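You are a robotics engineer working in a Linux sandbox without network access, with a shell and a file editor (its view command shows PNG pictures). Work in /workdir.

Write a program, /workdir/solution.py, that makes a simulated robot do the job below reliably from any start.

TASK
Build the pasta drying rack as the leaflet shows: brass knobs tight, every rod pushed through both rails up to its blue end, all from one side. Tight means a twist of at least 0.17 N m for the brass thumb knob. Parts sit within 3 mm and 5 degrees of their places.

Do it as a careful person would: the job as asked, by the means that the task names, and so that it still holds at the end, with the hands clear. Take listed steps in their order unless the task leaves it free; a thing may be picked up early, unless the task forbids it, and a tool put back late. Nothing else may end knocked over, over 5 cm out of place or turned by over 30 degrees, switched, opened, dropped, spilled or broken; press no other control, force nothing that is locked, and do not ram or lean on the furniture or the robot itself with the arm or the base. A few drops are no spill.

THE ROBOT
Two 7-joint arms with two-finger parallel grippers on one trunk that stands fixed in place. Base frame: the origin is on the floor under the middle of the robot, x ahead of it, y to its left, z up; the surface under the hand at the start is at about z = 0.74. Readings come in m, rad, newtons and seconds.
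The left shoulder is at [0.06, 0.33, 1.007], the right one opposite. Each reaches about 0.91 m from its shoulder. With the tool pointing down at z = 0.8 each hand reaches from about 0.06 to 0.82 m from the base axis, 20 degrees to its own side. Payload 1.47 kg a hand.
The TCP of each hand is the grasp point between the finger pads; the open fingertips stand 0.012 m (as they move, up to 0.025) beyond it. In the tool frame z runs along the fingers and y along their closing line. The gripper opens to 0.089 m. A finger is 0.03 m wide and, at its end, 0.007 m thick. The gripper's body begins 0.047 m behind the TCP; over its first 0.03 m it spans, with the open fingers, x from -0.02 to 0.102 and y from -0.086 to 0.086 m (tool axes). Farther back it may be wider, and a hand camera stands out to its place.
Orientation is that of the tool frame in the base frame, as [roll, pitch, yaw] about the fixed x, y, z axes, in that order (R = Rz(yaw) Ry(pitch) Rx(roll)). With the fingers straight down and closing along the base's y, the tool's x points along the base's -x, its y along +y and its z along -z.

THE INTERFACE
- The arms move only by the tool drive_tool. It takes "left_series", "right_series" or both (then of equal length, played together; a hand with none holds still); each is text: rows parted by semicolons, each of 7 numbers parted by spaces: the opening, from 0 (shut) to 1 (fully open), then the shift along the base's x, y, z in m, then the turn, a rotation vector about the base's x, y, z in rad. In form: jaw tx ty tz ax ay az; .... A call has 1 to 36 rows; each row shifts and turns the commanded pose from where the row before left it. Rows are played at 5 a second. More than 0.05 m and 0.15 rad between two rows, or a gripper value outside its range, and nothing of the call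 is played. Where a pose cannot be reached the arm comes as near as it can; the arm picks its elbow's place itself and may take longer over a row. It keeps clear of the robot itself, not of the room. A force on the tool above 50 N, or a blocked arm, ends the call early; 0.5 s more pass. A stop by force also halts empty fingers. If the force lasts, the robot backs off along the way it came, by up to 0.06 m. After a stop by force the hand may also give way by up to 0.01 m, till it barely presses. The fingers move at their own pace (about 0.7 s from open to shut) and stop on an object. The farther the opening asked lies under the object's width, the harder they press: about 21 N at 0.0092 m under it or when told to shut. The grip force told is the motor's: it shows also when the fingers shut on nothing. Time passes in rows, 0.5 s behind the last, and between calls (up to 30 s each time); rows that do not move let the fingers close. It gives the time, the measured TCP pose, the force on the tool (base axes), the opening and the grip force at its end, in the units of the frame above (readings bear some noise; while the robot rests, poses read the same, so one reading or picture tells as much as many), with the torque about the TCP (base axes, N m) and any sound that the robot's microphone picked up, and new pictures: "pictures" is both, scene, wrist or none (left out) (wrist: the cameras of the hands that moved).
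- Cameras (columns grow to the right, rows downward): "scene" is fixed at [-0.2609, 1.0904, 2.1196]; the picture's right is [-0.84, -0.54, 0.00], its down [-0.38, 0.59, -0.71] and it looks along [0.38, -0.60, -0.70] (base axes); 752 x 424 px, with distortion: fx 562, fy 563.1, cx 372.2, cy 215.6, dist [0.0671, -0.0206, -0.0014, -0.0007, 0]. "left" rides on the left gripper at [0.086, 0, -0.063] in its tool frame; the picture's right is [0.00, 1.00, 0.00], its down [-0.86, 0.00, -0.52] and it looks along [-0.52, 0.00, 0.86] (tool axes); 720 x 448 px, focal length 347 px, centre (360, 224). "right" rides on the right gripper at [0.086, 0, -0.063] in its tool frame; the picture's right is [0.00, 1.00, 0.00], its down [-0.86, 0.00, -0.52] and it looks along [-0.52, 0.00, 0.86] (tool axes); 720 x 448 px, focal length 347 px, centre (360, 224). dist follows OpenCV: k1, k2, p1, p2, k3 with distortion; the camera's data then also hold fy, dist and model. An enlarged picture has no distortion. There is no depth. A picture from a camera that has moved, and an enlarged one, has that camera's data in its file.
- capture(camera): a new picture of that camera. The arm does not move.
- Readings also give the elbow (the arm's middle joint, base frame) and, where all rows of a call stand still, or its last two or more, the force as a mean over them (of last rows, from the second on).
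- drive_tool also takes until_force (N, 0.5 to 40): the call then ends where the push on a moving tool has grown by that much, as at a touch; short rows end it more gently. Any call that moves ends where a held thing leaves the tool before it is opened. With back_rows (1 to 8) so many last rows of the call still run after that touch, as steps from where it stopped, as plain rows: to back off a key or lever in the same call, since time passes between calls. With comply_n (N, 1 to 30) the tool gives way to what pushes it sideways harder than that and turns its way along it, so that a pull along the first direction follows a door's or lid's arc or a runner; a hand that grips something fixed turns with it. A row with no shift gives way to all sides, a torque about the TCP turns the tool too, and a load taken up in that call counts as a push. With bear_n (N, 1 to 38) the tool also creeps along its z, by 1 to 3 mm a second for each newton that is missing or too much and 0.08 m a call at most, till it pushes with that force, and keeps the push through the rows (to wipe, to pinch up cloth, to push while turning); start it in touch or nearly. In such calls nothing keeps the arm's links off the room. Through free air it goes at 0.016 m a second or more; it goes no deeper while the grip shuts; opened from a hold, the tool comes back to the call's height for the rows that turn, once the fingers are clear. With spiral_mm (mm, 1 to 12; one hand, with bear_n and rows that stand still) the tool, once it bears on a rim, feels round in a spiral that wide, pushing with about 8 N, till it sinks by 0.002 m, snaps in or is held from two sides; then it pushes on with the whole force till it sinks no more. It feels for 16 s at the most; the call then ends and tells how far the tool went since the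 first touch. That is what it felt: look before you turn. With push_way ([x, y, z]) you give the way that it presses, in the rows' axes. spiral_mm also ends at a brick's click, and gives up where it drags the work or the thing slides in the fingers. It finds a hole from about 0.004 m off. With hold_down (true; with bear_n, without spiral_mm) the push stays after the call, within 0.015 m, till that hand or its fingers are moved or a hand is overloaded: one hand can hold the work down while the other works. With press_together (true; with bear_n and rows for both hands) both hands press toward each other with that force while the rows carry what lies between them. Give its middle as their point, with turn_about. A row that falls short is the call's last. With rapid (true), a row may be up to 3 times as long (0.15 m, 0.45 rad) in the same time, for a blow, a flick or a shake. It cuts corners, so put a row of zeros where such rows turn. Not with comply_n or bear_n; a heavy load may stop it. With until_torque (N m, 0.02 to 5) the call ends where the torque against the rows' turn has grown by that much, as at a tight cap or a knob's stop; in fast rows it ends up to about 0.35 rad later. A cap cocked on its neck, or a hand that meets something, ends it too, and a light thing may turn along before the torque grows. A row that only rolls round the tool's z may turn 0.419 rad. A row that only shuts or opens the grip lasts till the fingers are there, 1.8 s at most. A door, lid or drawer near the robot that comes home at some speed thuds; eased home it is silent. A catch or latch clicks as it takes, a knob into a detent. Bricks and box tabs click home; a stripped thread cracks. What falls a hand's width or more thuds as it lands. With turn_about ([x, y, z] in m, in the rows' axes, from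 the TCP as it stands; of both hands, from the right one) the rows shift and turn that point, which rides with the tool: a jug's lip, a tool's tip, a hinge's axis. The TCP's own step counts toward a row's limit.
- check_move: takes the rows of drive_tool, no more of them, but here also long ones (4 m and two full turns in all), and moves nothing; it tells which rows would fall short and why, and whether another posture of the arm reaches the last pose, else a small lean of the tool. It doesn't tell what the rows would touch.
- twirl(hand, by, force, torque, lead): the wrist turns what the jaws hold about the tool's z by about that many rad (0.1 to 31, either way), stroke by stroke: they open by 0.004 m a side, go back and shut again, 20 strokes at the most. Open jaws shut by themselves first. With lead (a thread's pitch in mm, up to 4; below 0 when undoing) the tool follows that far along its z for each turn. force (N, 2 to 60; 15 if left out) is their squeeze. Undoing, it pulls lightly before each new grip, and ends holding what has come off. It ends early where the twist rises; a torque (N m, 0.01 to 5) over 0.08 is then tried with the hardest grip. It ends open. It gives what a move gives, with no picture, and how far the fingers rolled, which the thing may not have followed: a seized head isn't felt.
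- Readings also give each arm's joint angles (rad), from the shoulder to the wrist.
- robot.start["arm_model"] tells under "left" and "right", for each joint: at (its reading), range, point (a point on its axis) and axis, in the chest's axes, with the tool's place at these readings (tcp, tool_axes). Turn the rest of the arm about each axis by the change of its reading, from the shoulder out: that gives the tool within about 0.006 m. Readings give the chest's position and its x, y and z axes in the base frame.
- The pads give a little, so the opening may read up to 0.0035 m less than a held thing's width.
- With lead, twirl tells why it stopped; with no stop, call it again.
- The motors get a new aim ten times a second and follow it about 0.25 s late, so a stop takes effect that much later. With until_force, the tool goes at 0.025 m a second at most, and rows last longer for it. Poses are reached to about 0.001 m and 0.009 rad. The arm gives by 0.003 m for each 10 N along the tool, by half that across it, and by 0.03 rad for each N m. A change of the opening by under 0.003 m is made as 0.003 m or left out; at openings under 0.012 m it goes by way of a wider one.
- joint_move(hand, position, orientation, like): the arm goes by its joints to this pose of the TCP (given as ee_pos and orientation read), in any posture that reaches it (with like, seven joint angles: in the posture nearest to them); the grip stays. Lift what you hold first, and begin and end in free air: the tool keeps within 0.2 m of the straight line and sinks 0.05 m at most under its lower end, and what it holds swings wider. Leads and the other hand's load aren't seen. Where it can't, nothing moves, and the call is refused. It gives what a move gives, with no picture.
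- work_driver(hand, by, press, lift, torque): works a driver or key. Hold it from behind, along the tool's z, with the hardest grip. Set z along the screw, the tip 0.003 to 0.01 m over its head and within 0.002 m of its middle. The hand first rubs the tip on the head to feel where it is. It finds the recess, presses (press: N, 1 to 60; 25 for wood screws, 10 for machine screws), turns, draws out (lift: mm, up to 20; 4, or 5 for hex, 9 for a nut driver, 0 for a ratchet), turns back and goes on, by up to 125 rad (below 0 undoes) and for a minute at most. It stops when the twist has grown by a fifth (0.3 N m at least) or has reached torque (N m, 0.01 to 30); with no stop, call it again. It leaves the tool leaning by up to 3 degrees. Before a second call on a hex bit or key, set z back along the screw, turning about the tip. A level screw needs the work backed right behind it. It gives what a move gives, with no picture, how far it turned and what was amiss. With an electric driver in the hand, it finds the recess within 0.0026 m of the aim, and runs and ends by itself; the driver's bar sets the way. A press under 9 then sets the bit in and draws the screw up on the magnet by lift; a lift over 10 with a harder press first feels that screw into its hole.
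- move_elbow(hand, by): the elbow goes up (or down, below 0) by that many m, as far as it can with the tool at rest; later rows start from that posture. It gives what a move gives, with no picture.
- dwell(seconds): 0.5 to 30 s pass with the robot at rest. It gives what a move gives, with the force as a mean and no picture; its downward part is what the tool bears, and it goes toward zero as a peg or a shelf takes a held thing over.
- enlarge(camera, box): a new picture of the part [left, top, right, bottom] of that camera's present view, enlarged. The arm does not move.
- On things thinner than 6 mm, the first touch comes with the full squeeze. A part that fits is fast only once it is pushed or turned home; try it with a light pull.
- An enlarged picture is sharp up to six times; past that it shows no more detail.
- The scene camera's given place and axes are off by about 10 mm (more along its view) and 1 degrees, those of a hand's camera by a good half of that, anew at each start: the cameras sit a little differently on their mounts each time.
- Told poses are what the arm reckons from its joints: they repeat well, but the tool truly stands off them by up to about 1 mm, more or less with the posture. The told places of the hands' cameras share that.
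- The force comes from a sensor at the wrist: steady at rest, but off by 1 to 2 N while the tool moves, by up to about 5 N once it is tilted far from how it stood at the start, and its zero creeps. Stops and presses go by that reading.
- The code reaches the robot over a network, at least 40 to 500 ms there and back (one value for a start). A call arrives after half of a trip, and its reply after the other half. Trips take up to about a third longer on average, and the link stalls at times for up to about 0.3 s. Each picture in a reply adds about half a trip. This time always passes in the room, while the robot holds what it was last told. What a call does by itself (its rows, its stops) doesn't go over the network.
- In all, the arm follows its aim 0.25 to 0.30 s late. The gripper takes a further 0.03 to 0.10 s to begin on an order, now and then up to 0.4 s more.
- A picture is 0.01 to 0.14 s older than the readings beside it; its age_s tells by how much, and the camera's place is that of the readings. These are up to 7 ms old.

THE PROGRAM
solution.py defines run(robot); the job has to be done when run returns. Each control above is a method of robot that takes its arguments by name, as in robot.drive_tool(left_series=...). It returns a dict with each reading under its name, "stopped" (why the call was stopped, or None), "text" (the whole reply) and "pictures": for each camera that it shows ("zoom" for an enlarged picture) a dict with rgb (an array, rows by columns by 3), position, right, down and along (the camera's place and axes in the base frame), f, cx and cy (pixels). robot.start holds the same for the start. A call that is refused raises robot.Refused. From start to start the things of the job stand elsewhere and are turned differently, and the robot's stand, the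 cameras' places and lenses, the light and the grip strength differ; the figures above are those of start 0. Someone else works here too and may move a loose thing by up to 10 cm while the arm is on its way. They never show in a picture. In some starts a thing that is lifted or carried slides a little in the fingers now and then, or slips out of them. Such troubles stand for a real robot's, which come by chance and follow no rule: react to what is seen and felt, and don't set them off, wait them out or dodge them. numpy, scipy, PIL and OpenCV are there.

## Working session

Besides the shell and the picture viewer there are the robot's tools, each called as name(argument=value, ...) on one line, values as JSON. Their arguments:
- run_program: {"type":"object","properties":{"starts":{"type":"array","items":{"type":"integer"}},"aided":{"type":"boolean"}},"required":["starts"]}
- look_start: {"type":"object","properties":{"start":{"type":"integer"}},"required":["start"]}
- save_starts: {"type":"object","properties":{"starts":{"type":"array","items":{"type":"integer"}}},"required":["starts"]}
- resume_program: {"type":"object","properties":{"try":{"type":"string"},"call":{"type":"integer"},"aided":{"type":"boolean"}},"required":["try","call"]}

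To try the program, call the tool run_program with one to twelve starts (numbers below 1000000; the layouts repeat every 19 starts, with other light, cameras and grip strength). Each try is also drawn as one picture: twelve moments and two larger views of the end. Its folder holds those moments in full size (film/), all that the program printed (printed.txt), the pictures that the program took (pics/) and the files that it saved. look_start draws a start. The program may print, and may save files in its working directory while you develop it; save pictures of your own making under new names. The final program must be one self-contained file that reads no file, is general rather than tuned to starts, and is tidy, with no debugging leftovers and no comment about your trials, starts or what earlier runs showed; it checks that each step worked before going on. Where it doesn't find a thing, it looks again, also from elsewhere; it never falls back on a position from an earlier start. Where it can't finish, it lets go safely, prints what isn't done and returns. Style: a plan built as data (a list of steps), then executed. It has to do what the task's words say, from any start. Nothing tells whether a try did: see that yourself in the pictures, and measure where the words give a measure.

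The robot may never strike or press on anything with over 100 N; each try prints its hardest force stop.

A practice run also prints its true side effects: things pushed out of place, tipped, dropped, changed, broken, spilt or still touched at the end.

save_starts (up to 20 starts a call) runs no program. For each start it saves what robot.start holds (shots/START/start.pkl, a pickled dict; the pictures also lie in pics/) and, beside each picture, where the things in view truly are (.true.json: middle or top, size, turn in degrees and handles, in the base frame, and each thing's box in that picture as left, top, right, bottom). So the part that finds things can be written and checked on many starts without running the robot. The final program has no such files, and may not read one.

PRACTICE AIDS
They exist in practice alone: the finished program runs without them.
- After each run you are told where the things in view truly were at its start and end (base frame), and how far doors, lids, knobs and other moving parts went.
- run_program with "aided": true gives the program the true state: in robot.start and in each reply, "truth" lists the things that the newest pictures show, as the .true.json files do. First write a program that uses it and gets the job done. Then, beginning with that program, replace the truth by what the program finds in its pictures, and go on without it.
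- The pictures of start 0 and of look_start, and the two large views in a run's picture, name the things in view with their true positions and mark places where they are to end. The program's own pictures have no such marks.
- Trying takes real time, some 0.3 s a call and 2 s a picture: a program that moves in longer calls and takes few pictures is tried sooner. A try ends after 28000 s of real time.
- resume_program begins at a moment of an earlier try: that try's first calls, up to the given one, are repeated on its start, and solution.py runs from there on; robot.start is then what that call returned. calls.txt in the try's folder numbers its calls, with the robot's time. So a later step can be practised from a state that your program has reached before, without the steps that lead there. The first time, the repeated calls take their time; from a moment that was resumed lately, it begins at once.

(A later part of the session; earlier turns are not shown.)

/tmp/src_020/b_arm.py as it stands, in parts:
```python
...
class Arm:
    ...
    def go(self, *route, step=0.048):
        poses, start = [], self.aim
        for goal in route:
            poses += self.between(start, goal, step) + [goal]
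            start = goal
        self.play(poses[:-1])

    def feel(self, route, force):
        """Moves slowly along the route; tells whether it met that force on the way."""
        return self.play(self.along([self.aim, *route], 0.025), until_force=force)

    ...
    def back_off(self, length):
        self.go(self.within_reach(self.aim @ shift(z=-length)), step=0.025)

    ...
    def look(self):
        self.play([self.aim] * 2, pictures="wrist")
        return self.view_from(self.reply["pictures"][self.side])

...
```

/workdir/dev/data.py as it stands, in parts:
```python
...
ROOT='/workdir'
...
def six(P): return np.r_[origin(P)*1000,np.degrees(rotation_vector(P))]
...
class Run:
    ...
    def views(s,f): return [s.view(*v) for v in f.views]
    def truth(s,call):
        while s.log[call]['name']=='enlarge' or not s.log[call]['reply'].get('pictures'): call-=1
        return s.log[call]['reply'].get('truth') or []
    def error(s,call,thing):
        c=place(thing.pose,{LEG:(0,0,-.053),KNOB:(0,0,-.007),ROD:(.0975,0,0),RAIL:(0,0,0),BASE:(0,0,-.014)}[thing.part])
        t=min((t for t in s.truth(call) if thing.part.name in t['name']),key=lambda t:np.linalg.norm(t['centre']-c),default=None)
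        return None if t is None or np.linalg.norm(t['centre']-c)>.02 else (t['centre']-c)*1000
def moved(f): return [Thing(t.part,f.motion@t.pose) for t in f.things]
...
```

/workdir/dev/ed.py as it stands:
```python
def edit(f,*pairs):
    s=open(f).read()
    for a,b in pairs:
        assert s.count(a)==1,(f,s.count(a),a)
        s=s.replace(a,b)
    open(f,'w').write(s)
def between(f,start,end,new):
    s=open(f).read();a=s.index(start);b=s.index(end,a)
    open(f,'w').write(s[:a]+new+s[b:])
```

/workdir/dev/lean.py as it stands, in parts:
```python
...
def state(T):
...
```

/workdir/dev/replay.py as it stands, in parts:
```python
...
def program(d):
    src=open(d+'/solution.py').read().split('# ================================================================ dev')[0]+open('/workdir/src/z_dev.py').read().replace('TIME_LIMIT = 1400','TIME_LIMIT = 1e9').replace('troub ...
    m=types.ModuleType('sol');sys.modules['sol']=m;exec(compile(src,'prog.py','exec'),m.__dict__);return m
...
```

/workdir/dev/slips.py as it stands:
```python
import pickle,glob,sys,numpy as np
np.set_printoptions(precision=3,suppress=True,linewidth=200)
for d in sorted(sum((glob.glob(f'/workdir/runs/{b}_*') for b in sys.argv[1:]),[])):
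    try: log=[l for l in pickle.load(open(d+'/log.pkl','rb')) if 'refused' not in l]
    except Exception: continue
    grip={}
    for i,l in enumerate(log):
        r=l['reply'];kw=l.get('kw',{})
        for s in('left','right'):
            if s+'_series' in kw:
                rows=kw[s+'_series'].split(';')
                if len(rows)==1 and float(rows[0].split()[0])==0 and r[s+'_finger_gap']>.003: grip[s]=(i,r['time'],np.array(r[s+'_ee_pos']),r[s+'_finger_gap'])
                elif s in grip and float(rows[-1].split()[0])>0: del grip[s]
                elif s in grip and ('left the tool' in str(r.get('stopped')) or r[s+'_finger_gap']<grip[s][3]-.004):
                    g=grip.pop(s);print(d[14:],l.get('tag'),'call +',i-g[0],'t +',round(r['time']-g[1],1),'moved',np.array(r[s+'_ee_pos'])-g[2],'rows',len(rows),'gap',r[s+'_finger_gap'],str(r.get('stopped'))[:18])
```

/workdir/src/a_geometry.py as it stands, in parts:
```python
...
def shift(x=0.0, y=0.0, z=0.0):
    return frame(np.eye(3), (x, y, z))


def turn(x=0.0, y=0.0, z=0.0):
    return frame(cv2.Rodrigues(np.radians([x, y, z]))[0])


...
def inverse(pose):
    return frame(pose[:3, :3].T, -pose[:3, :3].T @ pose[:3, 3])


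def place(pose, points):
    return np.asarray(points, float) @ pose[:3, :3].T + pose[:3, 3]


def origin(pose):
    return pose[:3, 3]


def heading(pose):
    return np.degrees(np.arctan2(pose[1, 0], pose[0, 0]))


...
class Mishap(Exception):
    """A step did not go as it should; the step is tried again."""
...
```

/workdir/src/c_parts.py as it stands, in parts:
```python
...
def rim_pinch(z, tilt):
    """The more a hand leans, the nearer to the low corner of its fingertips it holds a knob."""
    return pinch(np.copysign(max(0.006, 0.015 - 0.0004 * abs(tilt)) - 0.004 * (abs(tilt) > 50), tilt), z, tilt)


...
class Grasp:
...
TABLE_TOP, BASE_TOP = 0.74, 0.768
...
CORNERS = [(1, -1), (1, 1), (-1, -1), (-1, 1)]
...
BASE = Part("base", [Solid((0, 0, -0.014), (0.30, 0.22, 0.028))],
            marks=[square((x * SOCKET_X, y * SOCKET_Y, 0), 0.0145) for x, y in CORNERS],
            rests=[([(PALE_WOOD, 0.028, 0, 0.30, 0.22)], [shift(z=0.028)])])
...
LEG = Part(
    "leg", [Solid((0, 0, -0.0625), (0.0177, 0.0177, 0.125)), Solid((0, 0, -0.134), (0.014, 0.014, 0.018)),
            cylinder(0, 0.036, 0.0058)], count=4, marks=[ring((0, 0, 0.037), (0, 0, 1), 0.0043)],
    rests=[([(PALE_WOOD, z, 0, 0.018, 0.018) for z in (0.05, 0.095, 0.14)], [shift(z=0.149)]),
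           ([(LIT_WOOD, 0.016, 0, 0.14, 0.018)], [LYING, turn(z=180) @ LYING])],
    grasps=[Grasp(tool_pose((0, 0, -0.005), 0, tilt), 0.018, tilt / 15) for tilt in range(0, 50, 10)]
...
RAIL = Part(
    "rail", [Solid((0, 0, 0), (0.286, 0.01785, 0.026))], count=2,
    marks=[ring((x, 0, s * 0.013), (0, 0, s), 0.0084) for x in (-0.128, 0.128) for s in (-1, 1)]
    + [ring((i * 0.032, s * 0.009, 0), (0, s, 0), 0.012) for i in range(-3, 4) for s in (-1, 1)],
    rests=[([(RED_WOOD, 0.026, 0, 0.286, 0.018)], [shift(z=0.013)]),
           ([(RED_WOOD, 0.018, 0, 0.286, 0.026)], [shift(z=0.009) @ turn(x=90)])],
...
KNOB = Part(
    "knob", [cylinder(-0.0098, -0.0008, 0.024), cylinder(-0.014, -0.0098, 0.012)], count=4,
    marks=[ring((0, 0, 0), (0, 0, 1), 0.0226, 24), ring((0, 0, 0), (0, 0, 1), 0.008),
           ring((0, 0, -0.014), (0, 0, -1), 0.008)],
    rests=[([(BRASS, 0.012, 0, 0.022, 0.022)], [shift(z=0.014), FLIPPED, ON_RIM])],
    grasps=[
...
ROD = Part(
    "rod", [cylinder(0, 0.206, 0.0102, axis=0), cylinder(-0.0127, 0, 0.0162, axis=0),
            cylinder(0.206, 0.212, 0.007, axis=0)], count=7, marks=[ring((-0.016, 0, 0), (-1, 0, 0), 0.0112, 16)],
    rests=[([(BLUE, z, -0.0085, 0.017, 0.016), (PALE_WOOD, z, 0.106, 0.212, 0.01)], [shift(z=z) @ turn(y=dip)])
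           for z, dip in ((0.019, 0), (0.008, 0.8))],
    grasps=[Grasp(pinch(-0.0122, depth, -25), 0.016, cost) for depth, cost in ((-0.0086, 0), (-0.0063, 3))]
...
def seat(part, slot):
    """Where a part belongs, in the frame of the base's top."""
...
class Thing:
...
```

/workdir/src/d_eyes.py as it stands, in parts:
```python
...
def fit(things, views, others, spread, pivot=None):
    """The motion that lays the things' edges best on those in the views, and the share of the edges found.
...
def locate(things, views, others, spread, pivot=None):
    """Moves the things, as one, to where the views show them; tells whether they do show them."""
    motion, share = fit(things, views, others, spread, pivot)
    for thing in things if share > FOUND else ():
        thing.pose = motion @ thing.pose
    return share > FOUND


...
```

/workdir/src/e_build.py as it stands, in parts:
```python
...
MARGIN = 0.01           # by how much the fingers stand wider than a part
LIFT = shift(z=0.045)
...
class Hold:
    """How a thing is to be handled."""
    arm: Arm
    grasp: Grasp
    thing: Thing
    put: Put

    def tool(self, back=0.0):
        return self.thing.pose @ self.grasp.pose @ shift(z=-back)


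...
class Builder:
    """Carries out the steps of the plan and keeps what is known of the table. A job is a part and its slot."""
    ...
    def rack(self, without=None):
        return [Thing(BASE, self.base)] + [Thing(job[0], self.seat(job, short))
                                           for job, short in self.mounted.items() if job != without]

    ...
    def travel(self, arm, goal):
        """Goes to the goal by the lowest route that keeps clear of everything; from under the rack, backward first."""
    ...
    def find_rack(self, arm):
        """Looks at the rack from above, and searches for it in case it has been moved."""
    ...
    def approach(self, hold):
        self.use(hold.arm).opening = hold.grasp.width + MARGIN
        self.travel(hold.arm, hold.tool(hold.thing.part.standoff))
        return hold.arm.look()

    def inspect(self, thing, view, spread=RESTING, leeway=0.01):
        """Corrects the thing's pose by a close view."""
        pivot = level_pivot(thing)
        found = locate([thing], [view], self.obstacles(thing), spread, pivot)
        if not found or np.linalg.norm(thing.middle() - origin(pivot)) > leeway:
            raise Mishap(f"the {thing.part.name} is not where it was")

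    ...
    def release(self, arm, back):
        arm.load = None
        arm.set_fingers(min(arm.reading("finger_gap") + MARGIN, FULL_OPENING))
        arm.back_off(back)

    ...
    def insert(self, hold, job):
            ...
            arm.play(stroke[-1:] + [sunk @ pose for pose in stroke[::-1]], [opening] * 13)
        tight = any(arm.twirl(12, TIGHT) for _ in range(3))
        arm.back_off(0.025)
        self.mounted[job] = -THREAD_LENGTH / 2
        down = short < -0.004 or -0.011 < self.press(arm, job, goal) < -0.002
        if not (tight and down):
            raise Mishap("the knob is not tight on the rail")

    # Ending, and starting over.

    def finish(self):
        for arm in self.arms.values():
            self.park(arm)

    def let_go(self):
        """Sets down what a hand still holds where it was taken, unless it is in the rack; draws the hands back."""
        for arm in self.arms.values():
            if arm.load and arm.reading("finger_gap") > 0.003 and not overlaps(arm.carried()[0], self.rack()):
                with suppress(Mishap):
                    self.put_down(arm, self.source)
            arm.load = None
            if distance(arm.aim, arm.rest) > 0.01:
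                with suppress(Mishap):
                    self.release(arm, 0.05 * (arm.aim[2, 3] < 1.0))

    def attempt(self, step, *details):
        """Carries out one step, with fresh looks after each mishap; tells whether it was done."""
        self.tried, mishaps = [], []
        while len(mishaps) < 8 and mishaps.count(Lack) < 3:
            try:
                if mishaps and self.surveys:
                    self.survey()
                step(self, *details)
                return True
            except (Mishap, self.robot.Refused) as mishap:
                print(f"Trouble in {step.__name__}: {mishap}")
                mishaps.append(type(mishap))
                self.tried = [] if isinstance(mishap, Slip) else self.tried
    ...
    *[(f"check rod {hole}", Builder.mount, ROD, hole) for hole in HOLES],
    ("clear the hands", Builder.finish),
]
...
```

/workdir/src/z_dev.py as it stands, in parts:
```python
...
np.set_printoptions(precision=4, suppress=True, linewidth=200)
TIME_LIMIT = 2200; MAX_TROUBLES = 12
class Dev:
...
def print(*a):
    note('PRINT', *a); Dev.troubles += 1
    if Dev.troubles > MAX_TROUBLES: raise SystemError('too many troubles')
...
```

```bash
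cd /workdir/dev; cat > t52.py <<'E'
from data import *
import lean
for d in sorted(glob.glob(ROOT+'/runs/020_*')):
    R=Run(os.path.basename(d))
    F=[f for f in R.fits if f.who=='track_rack' and 'check_rods' in f.step]
    if not F: continue
    call=F[-1].call;f=[f for f in F if f.call==call][0];v=R.views(f)[0]
    base=moved(f)[0].pose;base=shift(*origin(base)[:2],BASE_TOP)@turn(z=heading(base))
    jobs=[(LEG,c) for c in CORNERS]+[(RAIL,s) for s in(-1,1)]+[(KNOB,c) for c in CORNERS]+[(ROD,h) for h in range(-3,4)]
    T={j:Thing(j[0],base@seat(*j)) for j in jobs};B=Thing(BASE,base)
    out=[]
    for side in(-1,1):
        near=[T[RAIL,side],T[KNOB,(1,side)],T[KNOB,(-1,side)]]
        m,sh=fit(near,[v],[B]+[t for t in T.values() if t not in near],(1,2,1,.1,.1,.2),near[0].pose)
        out.append((six(inverse(near[0].pose)@m@near[0].pose)[:3].round(1),round(sh,2)))
    print(R.name,out,'true',lean.state(R.truth(f.views[0][0]))[1:3],'base err',R.error(f.views[0][0],B).round(1))
E
python3 t52.py
```

```text
020_start78 [(array([0.3, 0.6, 0.9]), np.float64(0.78)), (array([ 0. ,  0.6, -0.4]), np.float64(0.68))] true ([[0.2, 0.4], [0.8, -0.5]], [[0.8, 0.6], [0.3, 0.3]]) base err [-0.5 -0.5  0. ]
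020_start80 [(array([ 0.1,  0.7, -0.1]), np.float64(0.79)), (array([-0.3, -0.3,  0.9]), np.float64(0.77))] true ([[-0.8, -0.3], [-0.1, -0.8]], [[-0.2, 0.5], [0.1, 0.5]]) base err [-1.1 -0.5  0. ]
020_start82 [(array([-0.1,  1.7,  0.8]), np.float64(0.81)), (array([0.1, 0.1, 0.3]), np.float64(0.81))] true ([[0.8, 2.3], [0.4, -0.4]], [[-0.2, 2.1], [0.5, 0.3]]) base err [-0.8 -0.7  0. ]
020_start83 [(array([-0.3,  2.1,  1.2]), np.float64(0.79)), (array([ 0.3, -0.2,  0.4]), np.float64(0.83))] true ([[-0.2, 1.6], [0.1, -0.6]], [[-0.4, -0.6], [-0.8, 2.5]]) base err [0.3 1.  0. ]
020_start88 [(array([0.1, 0. , 0.8]), np.float64(0.79)), (array([ 0.2, -0.4, -0. ]), np.float64(0.7))] true ([[0.2, -0.9], [-0.7, -1.3]], [[-0.1, -0.0], [0.2, -0.1]]) base err [0.1 1.3 0. ]
020_start89 [(array([0.1, 1.8, 1.1]), np.float64(0.8)), (array([ 0.9, -0. ,  0. ]), np.float64(0.85))] true ([[-0.1, 1.7], [1.1, -0.6]], [[0.4, -0.1], [0.4, 2.2]]) base err [-0.2  0.   0. ]
020_start91 [(array([-0.7,  0.1,  0.4]), np.float64(0.81)), (array([-0.3, -0. , -0.3]), np.float64(0.76))] true ([[0.3, 0.0], [0.7, 0.2]], [[-0.1, -0.1], [0.1, 0.1]]) base err [-0.9  0.8  0. ]
020_start92 [(array([-0.1,  1.1,  1.8]), np.float64(0.75)), (array([ 0.3, -0.7,  1.3]), np.float64(0.73))] true ([[0.3, 0.9], [0.7, 0.1]], [[-0.7, 2.3], [0.5, 0.7]]) base err [ 1.2 -0.7  0. ]
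020_start93 [(array([0.8, 0.1, 2. ]), np.float64(0.82)), (array([0.8, 0.9, 0.8]), np.float64(0.75))] true ([[-0.7, -1.1], [-0.4, -0.9]], [[0.2, -0.7], [0.5, -0.5]]) base err [-0.3  1.4  0. ]
020_start94 [(array([-0.4, -0.8,  0.2]), np.float64(0.8)), (array([-0.9, -0. , -0.4]), np.float64(0.8))] true ([[-0.4, 0.3], [-0.6, -0.1]], [[-0.3, 0.6], [-0.6, 0.6]]) base err [ 0.4 -2.8  0. ]
```

```bash
cd /workdir; cat dev/x_drop.py | head -60; for d in runs/017_* runs/018_*; do echo $d; grep -E "^=== (drop|mount)|DROP|surveyed|missing|Not done" $d/out.txt | grep -E -A2 -B1 "DROP" | grep -v '^--' | cut -c1-170; done | head -230
```

```text
# ---- forced drops
TIME_LIMIT = 1250; MAX_TROUBLES = 99
Dev.drop = None; Dev.only = None; Dev.avoid = []; Dev.records = []
_play = Arm.play
def _p(arm, poses, openings=None, pictures="none", **options):
    if Dev.drop is not None and arm.load and len(poses) > 1:
        if Dev.drop < len(poses):
            k = max(int(Dev.drop), 0); Dev.drop = None; w = float(arm.reading('finger_gap')) + 0.006; arm.load = None
            note('   DROP at', origin(poses[k]).round(3), 'row', k, 'of', len(poses))
            poses = poses[:k + 4]; _play(arm, poses, [0] * k + [w] * (len(poses) - k)); raise Slip('forced')
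        Dev.drop -= len(poses)
    return _play(arm, poses, openings, pictures, **options)
Arm.play = _p
_ph = Builder.plan_hold
def _q(b, things, job):
    if job not in b.mounted and len(things) > 1:
        things = [t for t in things if distance(shift(*t.middle()), shift(*Dev.only)) < .03] if Dev.only is not None else [t for t in things if all(np.linalg.norm(t.middle() - a) > .03 for a in Dev.avoid)]
    return _ph(b, things, job)
Builder.plan_hold = _q
def once(b, step, *d, tries=2):
    Dev.step = step.__name__ + ' ' + ' '.join(str(getattr(x, 'name', x)) for x in d); note('===', Dev.step, 't', Dev.robot.time, 'call', Dev.robot.calls); Dev.robot.save(); b.tried = []
    for k in range(tries):
        try:
            if k: survey1(b)
            step(b, *d); return True
        except (Mishap, b.robot.Refused) as m:
            note('PRINT Trouble', m); b.let_go()
    return False
def survey1(b):
    first = Dev.robot.calls; twist = (0, 35, -35)[b.surveys % 3]; b.surveys += 1
    views = b.find_rack(b.arms['right']) + [b.look_at(b.arms[side], b.middle + (x, y, 0), roll + twist, 25, 0.42) for side, x, y, roll in SURVEY_VIEWS]
    old, b.loose = b.loose, []
    for part in (ROD, LEG, RAIL, KNOB):
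        keep = [t for t in old if t.part is part]
        if part is getattr(Dev, 'kind', None) or not keep: b.loose += find(part, views, b.obstacles(), part.count - sum(j[0] is part for j in b.mounted))
        else: b.loose += keep
    b.bare = bare_table(views, b.obstacles())
    return views, [t for l in Dev.robot.log[first:] for t in l['reply'].get('truth') or []]
def closeups(b, at, part):
    arm = b.arms['left' if at[1] > b.middle[1] else 'right']; out = []
    for roll in (-70, 0, 70):
        v = b.look_at(arm, at, roll, 25, 0.19 if part is KNOB else 0.25); out.append(v.call)
        if part is KNOB: out.append(arm.zoom(v, at + 0.022 * CUBE).call)
    return out
def record(b, **kw):
    Dev.records.append(dict(kw, mounts={h: a.mount for h, a in b.arms.items()}, base=b.base, mounted={(j[0].name, j[1]): s for j, s in b.mounted.items()}, fixtures=[(t.part.name, t.pose) for t in b.fixtures], avoid=list(Dev.avoid)))
    pickle.dump(Dev.records, open('records.pkl', 'wb'))
def drop(b, part, slot):
    Dev.kind = part; Dev.only = None; job = part, slot
    hold = b.plan_hold([t for t in b.loose if t.part is part], job)
    try:
        Dev.drop = Dev.rng.uniform(1, 20); b.pick(hold); b.line_up(hold, job); Dev.drop = 0; hold.arm.play([hold.arm.aim] * 3)
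    except Slip: pass
    finally: Dev.drop = None
    b.let_go(); before = [(t.part.name, t.pose) for t in b.loose]
    known = [t.middle() for t in b.loose + b.rack() if t.part is part] + Dev.avoid
    views, T = survey1(b)
    new = [t for t in T if part.name in t['name'].split() and all(np.linalg.norm(t['centre'] - k) > .016 for k in known)]
    note('   FELL', part.name, [(t['centre'], t['yaw'], t['tilt']) for t in new[:1] + new[-1:]])
runs/017_start57
=== drop knob (1, -1) t 315.6 call 131
   DROP at [ 0.593 -0.111  0.995] row 12 of 14
=== drop knob (1, 1) t 332.9 call 139
   DROP at [0.486 0.232 0.964] row 6 of 12
=== drop knob (-1, -1) t 415.6 call 176
   DROP at [0.348 0.367 0.951] row 3 of 13
=== drop rod 3 t 475.6 call 202
   DROP at [ 0.502 -0.352  0.929] row 0 of 3
=== drop rod 2 t 541.9 call 231
   DROP at [ 0.47  -0.345  0.931] row 0 of 3
=== drop rod 1 t 611.8 call 261
   DROP at [ 0.479 -0.351  0.983] row 7 of 12
=== drop rod 0 t 677.1 call 287
   DROP at [ 0.409 -0.328  0.93 ] row 0 of 3
runs/017_start58
=== drop leg (1, 1) t 233.7 call 84
   DROP at [0.407 0.345 0.949] row 0 of 12
=== mount leg (1, 1) t 317.6 call 116
=== drop leg (-1, -1) t 361.0 call 130
   DROP at [0.526 0.345 0.907] row 1 of 4
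=== drop leg (-1, 1) t 441.2 call 161
   DROP at [ 0.301 -0.006  0.949] row 13 of 16
=== drop rail -1 t 525.6 call 193
   DROP at [ 0.436 -0.018  0.991] row 8 of 14
=== drop rail 1 t 613.3 call 228
   DROP at [0.427 0.008 0.987] row 0 of 3
=== mount rail 1 t 705.0 call 267
PRINT Trouble legs missing
runs/017_start59
=== drop knob (1, -1) t 353.2 call 151
   DROP at [0.429 0.316 0.816] row 3 of 4
=== drop knob (1, 1) t 421.8 call 185
   DROP at [0.657 0.091 0.995] row 10 of 14
=== drop knob (-1, -1) t 505.1 call 221
=== drop rod 3 t 540.1 call 224
   DROP at [ 0.651 -0.37   0.93 ] row 0 of 3
=== mount rod 3 t 622.6 call 260
=== drop rod 2 t 625.9 call 262
   DROP at [ 0.618 -0.373  0.93 ] row 0 of 3
=== drop rod 1 t 703.0 call 297
   DROP at [ 0.695 -0.445  0.812] row 2 of 4
=== mount rod 1 t 778.1 call 328
=== drop rod 0 t 816.9 call 345
   DROP at [ 0.544 -0.382  0.92 ] row 0 of 3
=== mount rod 0 t 892.5 call 380
runs/017_start60
=== drop leg (1, 1) t 211.5 call 79
   DROP at [0.585 0.403 1.009] row 3 of 14
=== mount leg (1, 1) t 287.1 call 111
=== drop leg (-1, -1) t 344.1 call 132
   DROP at [ 0.455 -0.023  0.949] row 12 of 16
=== drop leg (-1, 1) t 434.5 call 165
   DROP at [0.607 0.332 0.949] row 4 of 13
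=== drop rail -1 t 519.5 call 198
   DROP at [0.533 0.319 0.908] row 1 of 13
=== drop rail 1 t 603.7 call 234
   DROP at [0.448 0.048 0.884] row 5 of 14
runs/017_start61
=== drop leg (1, 1) t 233.0 call 88
   DROP at [0.689 0.097 0.946] row 0 of 3
=== drop leg (-1, -1) t 317.2 call 123
   DROP at [0.46  0.029 0.949] row 10 of 15
=== drop leg (-1, 1) t 404.3 call 156
   DROP at [0.687 0.395 0.906] row 1 of 4
=== mount leg (-1, 1) t 479.4 call 188
=== drop rail -1 t 502.2 call 201
   DROP at [0.555 0.062 0.992] row 7 of 13
=== drop rail 1 t 588.4 call 235
   DROP at [0.564 0.107 0.992] row 9 of 11
runs/017_start62
=== drop knob (1, -1) t 342.8 call 147
   DROP at [0.623 0.401 0.995] row 4 of 19
=== drop knob (1, 1) t 414.4 call 182
   DROP at [0.595 0.453 0.814] row 3 of 4
=== drop knob (-1, -1) t 467.3 call 207
   DROP at [0.494 0.204 0.991] row 10 of 21
=== drop rod 3 t 530.2 call 233
   DROP at [ 0.57  -0.395  0.929] row 0 of 3
=== mount rod 3 t 615.1 call 269
=== drop rod 2 t 627.4 call 274
   DROP at [ 0.537 -0.394  0.929] row 0 of 3
=== mount rod 2 t 704.0 call 309
=== drop rod 1 t 742.8 call 326
   DROP at [ 0.495 -0.391  0.919] row 0 of 3
=== drop rod 0 t 818.0 call 361
   DROP at [ 0.474 -0.392  0.93 ] row 0 of 3
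runs/017_start63
=== drop knob (1, -1) t 525.0 call 219
   DROP at [ 0.62  -0.024  0.982] row 0 of 3
=== drop knob (1, 1) t 616.5 call 259
   DROP at [0.342 0.32  0.845] row 0 of 11
=== drop knob (-1, -1) t 691.4 call 296
   DROP at [0.538 0.339 0.892] row 1 of 13
=== drop rod 3 t 744.0 call 322
   DROP at [ 0.615 -0.288  0.931] row 0 of 3
=== drop rod 2 t 832.7 call 359
   DROP at [ 0.583 -0.29   0.929] row 0 of 3
=== drop rod 1 t 912.4 call 394
   DROP at [ 0.65  -0.343  0.822] row 3 of 4
=== mount rod 1 t 994.6 call 425
=== drop rod 0 t 1004.5 call 429
   DROP at [ 0.52  -0.299  0.931] row 0 of 3
runs/017_start64
=== drop knob (1, 1) t 418.9 call 155
   DROP at [0.448 0.386 0.8  ] row 2 of 4
=== drop knob (-1, -1) t 504.2 call 190
   DROP at [ 0.383 -0.03   0.992] row 14 of 17
=== drop rod 3 t 573.0 call 216
   DROP at [ 0.525 -0.339  0.886] row 2 of 5
=== mount rod 3 t 672.0 call 249
=== drop rod 2 t 675.9 call 251
   DROP at [ 0.55  -0.301  0.93 ] row 0 of 3
=== drop rod 1 t 776.5 call 288
   DROP at [ 0.518 -0.297  0.93 ] row 0 of 3
=== mount rod 1 t 871.1 call 323
=== drop rod 0 t 918.2 call 340
   DROP at [ 0.477 -0.295  0.921] row 0 of 3
=== mount rod 0 t 1012.3 call 376
runs/017_start65
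=== drop leg (1, 1) t 301.1 call 111
   DROP at [ 0.662 -0.038  0.945] row 11 of 12
=== drop leg (-1, -1) t 386.5 call 145
   DROP at [ 0.426 -0.065  0.949] row 11 of 17
=== drop leg (-1, 1) t 467.2 call 179
   DROP at [ 0.407 -0.005  0.949] row 10 of 13
=== drop rail -1 t 555.3 call 211
   DROP at [ 0.511 -0.19   0.991] row 0 of 3
=== drop rail 1 t 605.3 call 233
   DROP at [0.541 0.012 0.958] row 4 of 6
=== mount rail 1 t 696.4 call 273
PRINT Trouble legs missing
runs/017_start66
=== drop leg (1, 1) t 228.1 call 81
   DROP at [0.52  0.346 0.929] row 3 of 4
=== mount leg (1, 1) t 307.9 call 112
=== drop leg (-1, -1) t 336.7 call 126
   DROP at [0.58  0.346 0.906] row 1 of 4
=== mount leg (-1, -1) t 420.8 call 157
=== drop leg (-1, 1) t 447.1 call 170
   DROP at [ 0.386 -0.006  0.946] row 13 of 14
=== drop rail -1 t 539.5 call 203
   DROP at [ 0.554 -0.048  0.996] row 10 of 15
=== drop rail 1 t 633.1 call 238
   DROP at [0.594 0.138 0.992] row 3 of 10
=== mount rail 1 t 733.8 call 276
PRINT Trouble legs missing
runs/017_start67
=== drop knob (1, -1) t 375.1 call 157
   DROP at [0.467 0.197 0.995] row 6 of 17
=== drop knob (1, 1) t 453.4 call 193
   DROP at [0.577 0.443 0.791] row 1 of 4
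=== drop knob (-1, -1) t 523.4 call 222
   DROP at [0.545 0.353 0.991] row 6 of 19
=== drop rod 3 t 587.2 call 251
   DROP at [ 0.542 -0.389  0.903] row 2 of 4
=== mount rod 3 t 668.9 call 284
=== drop rod 2 t 708.3 call 301
   DROP at [ 0.534 -0.367  0.918] row 0 of 3
=== mount rod 2 t 798.4 call 338
=== drop rod 1 t 863.4 call 364
   DROP at [ 0.477 -0.439  0.81 ] row 2 of 4
=== mount rod 1 t 935.6 call 395
=== drop rod 0 t 981.9 call 414
   DROP at [ 0.615 -0.424  0.844] row 0 of 5
runs/017_start70
=== drop leg (1, 1) t 240.0 call 86
   DROP at [0.681 0.081 0.946] row 0 of 3
=== drop leg (-1, -1) t 332.4 call 121
   DROP at [ 0.411 -0.066  0.949] row 13 of 15
=== drop leg (-1, 1) t 421.7 call 155
   DROP at [0.424 0.103 0.949] row 10 of 13
=== drop rail -1 t 504.6 call 184
   DROP at [0.567 0.011 0.984] row 10 of 13
=== drop rail 1 t 602.2 call 219
   DROP at [0.707 0.162 0.962] row 4 of 9
=== mount rail 1 t 682.8 call 253
PRINT Trouble legs missing
runs/018_start76
=== mount leg (1, 1) t 144.6 call 55
   DROP at [0.467 0.395 0.929] row 3 of 4
   surveyed t 416.3 missing [0, 0, 0, 0] strays [('leg', array([0.467, 0.396, 0.827]))]
=== mount leg (-1, -1) t 447.3 call 167
=== mount knob (-1, -1) t 852.2 call 303
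   DROP at [0.347 0.366 0.951] row 3 of 13
   surveyed t 955.1 missing [0, 0, 0, 0] strays [('knob', array([0.433, 0.157, 0.745]))]
=== mount knob (-1, 1) t 1180.3 call 401
runs/018_start77
=== mount rail 1 t 256.6 call 109
   DROP at [0.428 0.008 0.993] row 8 of 10
   surveyed t 323.4 missing [0, 0, 0, 0] strays []
=== mount knob (1, -1) t 334.0 call 139
=== mount knob (1, 1) t 465.9 call 179
   DROP at [0.379 0.265 0.8  ] row 2 of 4
   surveyed t 569.9 missing [0, 0, 0, 0] strays [('knob', array([0.373, 0.249, 0.752]))]
=== mount knob (-1, -1) t 708.6 call 260
runs/018_start78
=== mount rail 1 t 283.6 call 109
   DROP at [0.592 0.133 0.993] row 3 of 10
   surveyed t 405.4 missing [0, 0, 0, 0] strays [('rail', array([0.597, 0.116, 0.749]))]
=== mount knob (1, -1) t 451.0 call 167
=== mount knob (-1, -1) t 747.7 call 248
   DROP at [0.804 0.306 0.995] row 4 of 20
   surveyed t 854.9 missing [0, 0, 0, 0] strays [('knob', array([0.806, 0.303, 0.749]))]
=== mount knob (-1, 1) t 1018.4 call 328
runs/018_start79
=== mount knob (-1, -1) t 751.9 call 269
   DROP at [0.571 0.497 0.991] row 3 of 20
   surveyed t 846.0 missing [0, 0, 0, 0] strays [('knob', array([0.593, 0.472, 0.752]))]
=== mount knob (-1, 1) t 991.7 call 349
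=== mount rod 3 t 1118.8 call 388
   DROP at [ 0.519 -0.336  0.982] row 6 of 13
   surveyed t 1233.6 missing [0, 0, 0, 0] strays [('rod', array([ 0.457, -0.214,  0.764]))]
=== mount rod 2 t 1282.1 call 446
runs/018_start80
runs/018_start81
=== mount leg (-1, -1) t 172.6 call 72
   DROP at [0.41  0.051 0.949] row 9 of 17
   surveyed t 272.6 missing [0, 0, 0, 0] strays [('leg', array([0.343, 0.068, 0.747]))]
=== mount leg (-1, 1) t 303.5 call 126
=== mount knob (1, 1) t 540.8 call 211
   DROP at [0.623 0.275 0.91 ] row 5 of 12
   surveyed t 649.1 missing [0, 0, 0, 0] strays [('knob', array([0.569, 0.315, 0.747]))]
   surveyed t 749.2 missing [0, 0, 0, 0] strays [('knob', array([0.569, 0.315, 0.747]))]
runs/018_start82
=== mount leg (-1, 1) t 513.3 call 229
   DROP at [0.499 0.274 0.949] row 6 of 14
   surveyed t 625.0 missing [0, 0, 0, 0] strays [('leg', array([0.445, 0.213, 0.749]))]
=== mount rail -1 t 655.2 call 285
=== mount knob (-1, 1) t 1090.1 call 435
```

```bash
cd /workdir; python3 - <<'E'
import glob,re
for d in sorted(glob.glob('runs/017_*')):
    t=open(d+'/out.txt').read()
    for blk in t.split('=== drop ')[1:]:
        m=re.search(r'DROP at \[(.*?)\]',blk);f=re.search(r'FELL (\w+) (.*)',blk)
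        if m and f: 
            e=eval(f.group(2))
            print(d[-2:],blk.split(' t ')[0].ljust(14),m.group(1).ljust(24),e[-1] if e else 'NOT SEEN')
        elif m: print(d[-2:],blk.split(' t ')[0].ljust(14),m.group(1).ljust(24),'?')
E
grep -h -A3 "DROP" runs/018_start8[3-7]/out.txt | cut -c1-120 | grep -v TRUTH; grep -h surveyed runs/018_start8[3-7]/out.txt | cut -c1-150;  python3 dev/slips.py 013 015 017 018 020
```

```text
57 knob (1, -1)    0.593 -0.111  0.995     ?
57 knob (1, 1)    0.486 0.232 0.964        ([0.415, 0.459, 0.747], -37.0, 0)
57 knob (-1, -1)  0.348 0.367 0.951        NOT SEEN
57 rod 3           0.502 -0.352  0.929     NOT SEEN
57 rod 2           0.47  -0.345  0.931     NOT SEEN
57 rod 1           0.479 -0.351  0.983     NOT SEEN
57 rod 0           0.409 -0.328  0.93      NOT SEEN
58 leg (1, 1)     0.407 0.345 0.949        ([0.408, 0.345, 0.836], -90.0, 0)
58 leg (-1, -1)   0.526 0.345 0.907        ([0.528, 0.345, 0.836], -89.0, 0)
58 leg (-1, 1)     0.301 -0.006  0.949     ([0.214, 0.048, 0.747], 180.0, 93)
58 rail -1         0.436 -0.018  0.991     ([0.44, -0.096, 0.781], -83.0, 0)
58 rail 1         0.427 0.008 0.987        ([0.421, 0.072, 0.749], 175.0, 90)
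59 knob (1, -1)   0.429 0.316 0.816        ([0.447, 0.288, 0.747], -149.0, 180)
59 knob (1, 1)    0.657 0.091 0.995        ([0.441, 0.076, 0.747], 77.0, 0)
59 rod 3           0.651 -0.37   0.93      ([0.619, -0.274, 0.764], -23.0, 98)
59 rod 2           0.618 -0.373  0.93      ([0.587, -0.261, 0.769], 47.0, 89)
59 rod 1           0.695 -0.445  0.812     ([0.695, -0.342, 0.759], -180.0, 90)
59 rod 0           0.544 -0.382  0.92      ([0.487, -0.264, 0.763], -33.0, 98)
60 leg (1, 1)     0.585 0.403 1.009        ([0.604, 0.568, 0.755], 67.0, 97)
60 leg (-1, -1)    0.455 -0.023  0.949     ([0.458, -0.094, 0.777], -6.0, 90)
60 leg (-1, 1)    0.607 0.332 0.949        ([0.608, 0.278, 0.767], 90.0, 106)
60 rail -1        0.533 0.319 0.908        ([0.529, 0.364, 0.749], 1.0, 90)
60 rail 1         0.448 0.048 0.884        ([0.245, 0.085, 0.048], -166.0, 108)
61 leg (1, 1)     0.689 0.097 0.946        ([0.691, 0.097, 0.84], -94.0, 0)
61 leg (-1, -1)   0.46  0.029 0.949        ([0.449, -0.037, 0.777], -49.0, 90)
61 leg (-1, 1)    0.687 0.395 0.906        ([0.688, 0.395, 0.836], -89.0, 0)
61 rail -1        0.555 0.062 0.992        ([0.606, 0.062, 0.777], 142.0, 90)
61 rail 1         0.564 0.107 0.992        ([0.555, 0.084, 0.794], 85.0, 109)
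62 knob (1, -1)   0.623 0.401 0.995        ([0.499, 0.251, 0.747], 75.0, 0)
62 knob (1, 1)    0.595 0.453 0.814        NOT SEEN
62 knob (-1, -1)  0.494 0.204 0.991        NOT SEEN
62 rod 3           0.57  -0.395  0.929     ([0.584, -0.297, 0.765], 179.0, 89)
62 rod 2           0.537 -0.394  0.929     ([0.595, -0.337, 0.759], -180.0, 90)
62 rod 1           0.495 -0.391  0.919     ([0.567, -0.295, 0.764], 172.0, 90)
62 rod 0           0.474 -0.392  0.93      ([0.494, -0.293, 0.766], -168.0, 87)
63 knob (1, -1)    0.62  -0.024  0.982     ([0.637, -0.012, 0.779], -158.0, 90)
63 knob (1, 1)    0.342 0.32  0.845        ([0.34, 0.321, 0.747], -37.0, 0)
63 knob (-1, -1)  0.538 0.339 0.892        NOT SEEN
63 rod 3           0.615 -0.288  0.931     ([0.539, -0.219, 0.769], -125.0, 90)
63 rod 2           0.583 -0.29   0.929     ([0.594, -0.184, 0.762], -14.0, 97)
63 rod 1           0.65  -0.343  0.822     ([0.642, -0.238, 0.762], -174.0, 88)
63 rod 0           0.52  -0.299  0.931     ([0.545, -0.195, 0.766], 13.0, 87)
64 knob (1, 1)    0.448 0.386 0.8          ([0.464, 0.386, 0.751], 95.0, 90)
64 knob (-1, -1)   0.383 -0.03   0.992     NOT SEEN
64 rod 3           0.525 -0.339  0.886     ([0.503, -0.247, 0.765], -5.0, 89)
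64 rod 2           0.55  -0.301  0.93      ([0.544, -0.186, 0.761], -30.0, 82)
64 rod 1           0.518 -0.297  0.93      ([0.528, -0.197, 0.758], -174.0, 85)
64 rod 0           0.477 -0.295  0.921     ([0.492, -0.188, 0.761], -143.0, 82)
65 leg (1, 1)      0.662 -0.038  0.945     ([0.653, -0.126, 0.777], 25.0, 90)
65 leg (-1, -1)    0.426 -0.065  0.949     ([0.453, -0.189, 0.777], 7.0, 90)
65 leg (-1, 1)     0.407 -0.005  0.949     ([0.375, -0.099, 0.009], 17.0, 90)
65 rail -1         0.511 -0.19   0.991     ?
65 rail 1         0.541 0.012 0.958        ([0.547, 0.037, 0.749], -6.0, 90)
66 leg (1, 1)     0.52  0.346 0.929        ([0.518, 0.345, 0.836], -90.0, 0)
66 leg (-1, -1)   0.58  0.346 0.906        ([0.578, 0.345, 0.836], -90.0, 0)
66 leg (-1, 1)     0.386 -0.006  0.946     ([0.385, -0.006, 0.84], -165.0, 0)
66 rail -1         0.554 -0.048  0.996     ([0.555, -0.116, 0.781], -74.0, 0)
66 rail 1         0.594 0.138 0.992        ([0.595, 0.163, 0.749], -94.0, 90)
67 knob (1, -1)   0.467 0.197 0.995        ([0.483, 0.257, 0.747], -95.0, 0)
67 knob (1, 1)    0.577 0.443 0.791        ([0.819, 0.679, 0.007], -140.0, 0)
67 knob (-1, -1)  0.545 0.353 0.991        ([0.819, 0.679, 0.007], -140.0, 0)
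67 rod 3           0.542 -0.389  0.903     ([0.56, -0.303, 0.765], -2.0, 89)
67 rod 2           0.534 -0.367  0.918     ([0.614, -0.278, 0.76], 44.0, 96)
67 rod 1           0.477 -0.439  0.81      ([0.485, -0.337, 0.759], 0.0, 90)
67 rod 0           0.615 -0.424  0.844     ([0.564, -0.031, 0.905], -6.0, 90)
70 leg (1, 1)     0.681 0.081 0.946        ([0.68, 0.084, 0.84], -94.0, 0)
70 leg (-1, -1)    0.411 -0.066  0.949     ([0.45, 0.028, 0.777], 143.0, 90)
70 leg (-1, 1)    0.424 0.103 0.949        ([0.104, 0.023, 0.149], 16.0, 90)
70 rail -1        0.567 0.011 0.984        ([0.584, 0.055, 0.784], 175.0, 91)
70 rail 1         0.707 0.162 0.962        ([0.748, 0.204, 0.749], -93.0, 90)
   DROP at [0.541 0.122 0.992] row 8 of 10
PRINT Trouble in mount: forced
   c172 find_rack base 0.56 LOW [ 0.1 -3.   0.2 -0.   0.   0.1] true [ 0.4  1.2 -0.2] tilt 0
--
   DROP at [0.585 0.152 0.949] row 5 of 17
PRINT Trouble in mount: forced
   c93 find_rack base 0.84 [ 2.6 -1.   0.4 -0.   0.1  0.1] true [-1.  -0.5 -0.4] tilt 0
--
   DROP at [0.495 0.356 0.805] row 2 of 4
PRINT Trouble in mount: forced
   c199 find_rack base 0.74 [ 2.  -0.1  0.8 -0.1  0.   0. ] true [-0.8  0.5 -0.8] tilt 0
--
   DROP at [0.561 0.213 0.805] row 2 of 4
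PRINT Trouble in mount: forced
   c106 find_rack base 0.84 [-3.3  1.6 -0.2 -0.   0.1  0. ] true [ 2.  -0.4  0.2] tilt 0
--
   DROP at [0.348 0.426 0.992] row 3 of 20
     call 259 t 685.9  ['heard: thud, thud']
PRINT Trouble in mount: forced
--
   DROP at [0.595 0.258 0.949] row 3 of 11
PRINT Trouble in mount: forced
   c82 find_rack base 0.89 [-1.8 -0.9 -0.   0.1  0.1  0. ] true [0.2 0.6 0. ] tilt 0
--
   DROP at [0.62  0.416 0.947] row 2 of 16
PRINT Trouble in mount: forced
   c314 find_rack base 0.78 [-2.5 -0.9 -0.   0.2 -0.1  0. ] true [0.4 0.6 0. ] tilt 0
   surveyed t 284.6 missing [0, 0, 0, 0] strays [('leg', array([0.688, 0.398, 0.826]))]
   surveyed t 452.6 missing [0, 0, 0, 0] strays [('rail', array([0.566, 0.137, 0.754]))]
   surveyed t 542.4 missing [0, 0, 0, 0] strays [('rail', array([0.55 , 0.139, 0.754]))]
   surveyed t 634.3 missing [0, 0, 0, 0] strays [('rail', array([0.546, 0.139, 0.754]))]
   surveyed t 734.0 missing [0, 0, 0, 0] strays [('rail', array([0.538, 0.14 , 0.754]))]
   surveyed t 827.0 missing [0, 0, 0, 0] strays [('rail', array([0.55 , 0.134, 0.758]))]
   surveyed t 287.6 missing [0, 0, 0, 0] strays [('leg', array([0.642, 0.087, 0.769]))]
   surveyed t 526.7 missing [0, 0, 0, 0] strays [('knob', array([0.5  , 0.358, 0.748]))]
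   surveyed t 310.0 missing [0, 0, 0, 0] strays [('rail', array([0.562, 0.201, 0.753]))]
   surveyed t 804.2 missing [0, 0, 0, 1] strays []
   surveyed t 1058.6 missing [0, 0, 0, 1] strays []
   surveyed t 1174.1 missing [0, 0, 0, 1] strays []
   surveyed t 302.8 missing [0, 0, 0, 0] strays [('leg', array([0.585, 0.202, 0.774]))]
   surveyed t 995.0 missing [0, 0, 0, 0] strays [('knob', array([0.595, 0.498, 0.745]))]
   surveyed t 402.6 missing [0, 0, 0, 0] strays [('leg', array([0.683, 0.393, 0.826])), ('leg', array([ 0.638, -0.131,  0.833]))]
   surveyed t 839.0 missing [0, 3, 0, 0] strays []
   surveyed t 1210.8 missing [0, 3, 0, 0] strays []
   surveyed t 1573.8 missing [0, 2, 0, 0] strays [('leg', array([ 0.638, -0.129,  0.832]))]
013_start4 None call + 1 t + 1.5 moved [-0.001 -0.     0.045] rows 4 gap 0.0091 None
013_start8 None call + 1 t + 1.5 moved [0.001 0.    0.046] rows 4 gap 0.0 stopped in row 4 (
015_start40 mount knob (1, 1) call + 2 t + 3.9 moved [ 0.029 -0.146  0.145] rows 12 gap 0.0 stopped in row 7 (
015_start43 mount leg (-1, -1) call + 2 t + 3.7 moved [-0.074 -0.167  0.064] rows 17 gap 0.0 stopped in row 7 (
015_start45 mount rail 1 call + 2 t + 3.2 moved [-0.     0.     0.193] rows 10 gap 0.0 stopped in row 4 (
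015_start45 mount knob (-1, 1) call + 2 t + 3.4 moved [-0.003 -0.002  0.226] rows 16 gap 0.0 stopped in row 6 (
015_start46 mount rod -2 call + 1 t + 2.5 moved [-0.021 -0.173  0.001] rows 9 gap 0.0 stopped in row 9 (
015_start48 mount knob (-1, 1) call + 1 t + 1.9 moved [-0.     0.001  0.044] rows 4 gap 0.0 stopped in row 4 (
015_start50 mount rod -2 call + 5 t + 9.0 moved [-0.059 -0.164  0.156] rows 28 gap 0.0 stopped in row 4 (
017_start57 flip (1, 1) call + 1 t + 1.5 moved [-0.    -0.     0.045] rows 4 gap 0.0 stopped in row 4 (
017_start58 flip None call + 1 t + 1.2 moved [-0.001 -0.001  0.026] rows 4 gap 0.0 stopped in row 3 (
017_start59 flip (-1, 1) call + 1 t + 1.0 moved [-0.001  0.     0.027] rows 4 gap 0.0 stopped in row 3 (
017_start63 mount rail 1 call + 2 t + 4.0 moved [-0.064 -0.131  0.225] rows 11 gap 0.0 stopped in row 10 
018_start82 mount leg (-1, -1) call + 2 t + 5.3 moved [-0.198 -0.511  0.065] rows 16 gap 0.0053 None
018_start82 mount leg (-1, -1) call + 2 t + 2.9 moved [-0.032  0.143  0.026] rows 4 gap 0.0 stopped in row 4 (
020_start78 mount leg (-1, -1) call + 1 t + 2.0 moved [0.    0.    0.045] rows 4 gap 0.0056 stopped in row 4 (
020_start83 mount rail -1 call + 1 t + 1.4 moved [ 0.001 -0.     0.046] rows 4 gap 0.0096 None
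020_start83 mount knob (1, 1) call + 1 t + 1.5 moved [-0.001 -0.     0.045] rows 4 gap 0.0 stopped in row 4 (
020_start87 mount knob (-1, 1) call + 2 t + 5.4 moved [-0.319 -0.146  0.225] rows 17 gap 0.0 stopped in row 13 
020_start90 mount rail -1 call + 1 t + 1.7 moved [-0.     0.     0.045] rows 4 gap 0.0 stopped in row 4 (
020_start90 mount rail 1 call + 1 t + 1.8 moved [ 0.    -0.001  0.045] rows 4 gap 0.0 stopped in row 4 (
020_start90 mount rail 1 call + 1 t + 2.0 moved [-0.     0.     0.045] rows 4 gap 0.0 stopped in row 4 (
020_start91 mount knob (-1, 1) call + 2 t + 4.7 moved [-0.26  -0.152  0.226] rows 18 gap 0.0 stopped in row 12 
020_start93 mount leg (-1, -1) call + 2 t + 5.0 moved [-0.166 -0.524  0.065] rows 16 gap 0.0 stopped in row 16 
```

```bash
cd /workdir; python3 - <<'E'
import sys;sys.path.insert(0,'dev')
from ed import *
f='src/e_build.py'
edit(f,('''    # Ending, and starting over.

''','''    # Ending, and starting over.

    def straighten(self):
        """Pressing the rods may tip the rail at their heads, as the legs have play; a finger draws it back."""
        arm, job = self.arms["right"], (RAIL, -1)
        for _ in range(3):
            views, rail = self.find_rack(arm), Thing(RAIL, self.seat(job))
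            if not locate([rail], views, self.rack(job), (1, 2, 1, 0.1, 0.1, 0.2), rail.pose):
                raise Mishap("the rail is not in its place")
            lean = place(inverse(self.seat(job)), origin(rail.pose))[1]
            if lean < 0.001:
                return
            knob = Thing(KNOB, self.base @ seat(KNOB, (-1, -1)) @ turn(z=180))
            hold = Hold(arm, Grasp(rim_pinch(-0.011, 0), 0.024, 0), knob)
            self.inspect(knob, self.approach(hold))
            if arm.feel([hold.tool()], 6):
                raise Mishap("the fingers met the knob")
            arm.go(hold.tool() @ shift(y=MARGIN / 2 + lean), hold.tool(), step=0.002)
            arm.back_off(KNOB.standoff)
        raise Mishap("the rack leans")

'''),
('''    put: Put

''','''    put: Put = None

'''),
('''    ("clear the hands"''','''    ("straighten the rack", Builder.straighten),
    ("clear the hands"'''))
edit('src/z_dev.py',('TIME_LIMIT = 2200','TIME_LIMIT = 2700'))
E
grep -n "def inspect" -A8 src/e_build.py; grep -n "def obstacles" -A4 src/e_build.py; python3 - <<'E'
import sys;sys.path.insert(0,'/workdir/dev')
from data import *
print((turn(z=180)@rim_pinch(-0.011,0)).round(4))
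E
```

```text
359:    def inspect(self, thing, view, spread=RESTING, leeway=0.01):
360-        """Corrects the thing's pose by a close view."""
361-        pivot = level_pivot(thing)
362-        found = locate([thing], [view], self.obstacles(thing), spread, pivot)
363-        if not found or np.linalg.norm(thing.middle() - origin(pivot)) > leeway:
364-            raise Mishap(f"the {thing.part.name} is not where it was")
365-
366-    def grip(self, hold):
367-        arm, part = hold.arm, hold.thing.part
78:    def obstacles(self, without=None):
79-        rack = [] if self.base is None else self.rack(without)
80-        return rack + self.fixtures + [thing for thing in self.loose if thing is not without]
81-
82-    def missing(self, part):
[[ 1.     -0.     -0.      0.    ]
 [-0.     -1.      0.     -0.    ]
 [-0.      0.     -1.      0.0125]
 [ 0.      0.      0.      1.    ]]
```

```bash
cd /workdir; python3 - <<'E'
import sys;sys.path.insert(0,'dev')
from ed import *
f='src/e_build.py'
edit(f,('''    put: Put = None

''','''    put: Put

'''))
between(f,'''    # Ending, and starting over.
''','''    def finish(self):''','''    # Setting the rack straight.

    def sight(self, job, views):
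        """The pose in which the views show a part of the rack."""
        thing = Thing(job[0], self.base @ seat(*job))
        if not locate([thing], views, self.rack(job), (2, 2, 1, 0.1, 0.1, 0.2), thing.pose):
            raise Mishap(f"the {thing.part.name} is not in its place")
        return thing.pose

    def straighten(self):
        """Pressing the rods may tip the rail at their heads, as its legs have play; a finger draws its knob back."""
        arm, rail, knob = self.arms["right"], (RAIL, -1), (KNOB, (-1, -1))
        straddle = turn(z=180) @ rim_pinch(-0.011, 0)
        for _ in range(3):
            seen = self.sight(rail, self.find_rack(arm))
            lean = place(inverse(self.seat(rail)), origin(seen))[1]
            if lean < 0.001:
                return
            arm.opening = 0.024 + MARGIN
            self.travel(arm, LIFT @ self.base @ seat(*knob) @ straddle)
            if arm.feel([self.sight(knob, [arm.look()]) @ straddle], 6):
                raise Mishap("the fingers met the knob")
            arm.go(arm.aim @ shift(y=MARGIN / 2 + lean), step=0.002)
            self.release(arm, 0.04)
        raise Mishap("the rack leans")

    # Ending, and starting over.

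''')
E
./build.sh; python3 dev/fake.py 'PRINT|Error|straighten|END|STRETCH|ROLL' 100 101 102; cat runs/021_start141/pics/000_left.json | head -c 600; cat dev/x_inject.py | head -3; sed -n 1,12p runs/018_start76/out.txt | cut -c1-150
```

```text
1680 ../solution.py
##### 100
=== straighten  t 895.0 call 444
PRINT The rack is built.
END t 902.6 calls 447
##### 101
=== straighten  t 897.0 call 444
PRINT The rack is built.
END t 904.6 calls 447
##### 102
=== straighten  t 893.2 call 444
PRINT The rack is built.
END t 901.2 calls 447
{"position": [0.2905, 0.1071, 1.1342], "right": [-0.0003, 1.0, 0.0003], "down": [0.8561, 0.0002, 0.517], "along": [0.517, 0.0004, -0.8561], "f": 347.0, "cx": 360.0, "cy": 224.0, "age_s": 0.088}
# ---- forced drops within the real flow
Dev.drop = None; Dev.todo = None
=== get_ready  t 0 call 0
=== find_base  t 9.1 call 4
=== calibrate left t 9.1 call 4
   cal left 0.96 [-3.9  0.4  2.7 -0.2 -0.3  0.1] [ 1.3 -0.1  0.4] tilt 0
=== calibrate right t 33.0 call 14
   cal right 0.96 [ 5.7 -4.1 -7.6  0.2 -0.3 -0.1] [-0.8 -0.7 -1. ] tilt 0
=== survey  t 61.1 call 25
   c27 find_rack base 0.88 [-0.2  0.3  0.7  0.1 -0.1 -0. ] true [-0.6 -1.  -0.7] tilt 0
   c27 track_rack base 0.98 [ 0.2 -0.   0.9 -0.   0.   0. ] true [-0.8 -1.  -1.7] tilt 0
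   c27 find_rack base 0.88 [-1.2  1.   0.7  0.1 -0.1  1. ] true [-0.8 -1.  -0.7] tilt 0
   c27 track_rack base 0.98 [-0.1 -0.   0.9  0.1 -0.   0. ] true [-0.7 -1.  -1.7] tilt 0
   find rod 7 of 7 5s [[0.597, -0.282, 0.759], [0.344, -0.282, 0.759], [0.555, -0.283, 0.759], [0.511, -0.283, 0.759], [0.471, -0.282, 0.759], [0.387,
```

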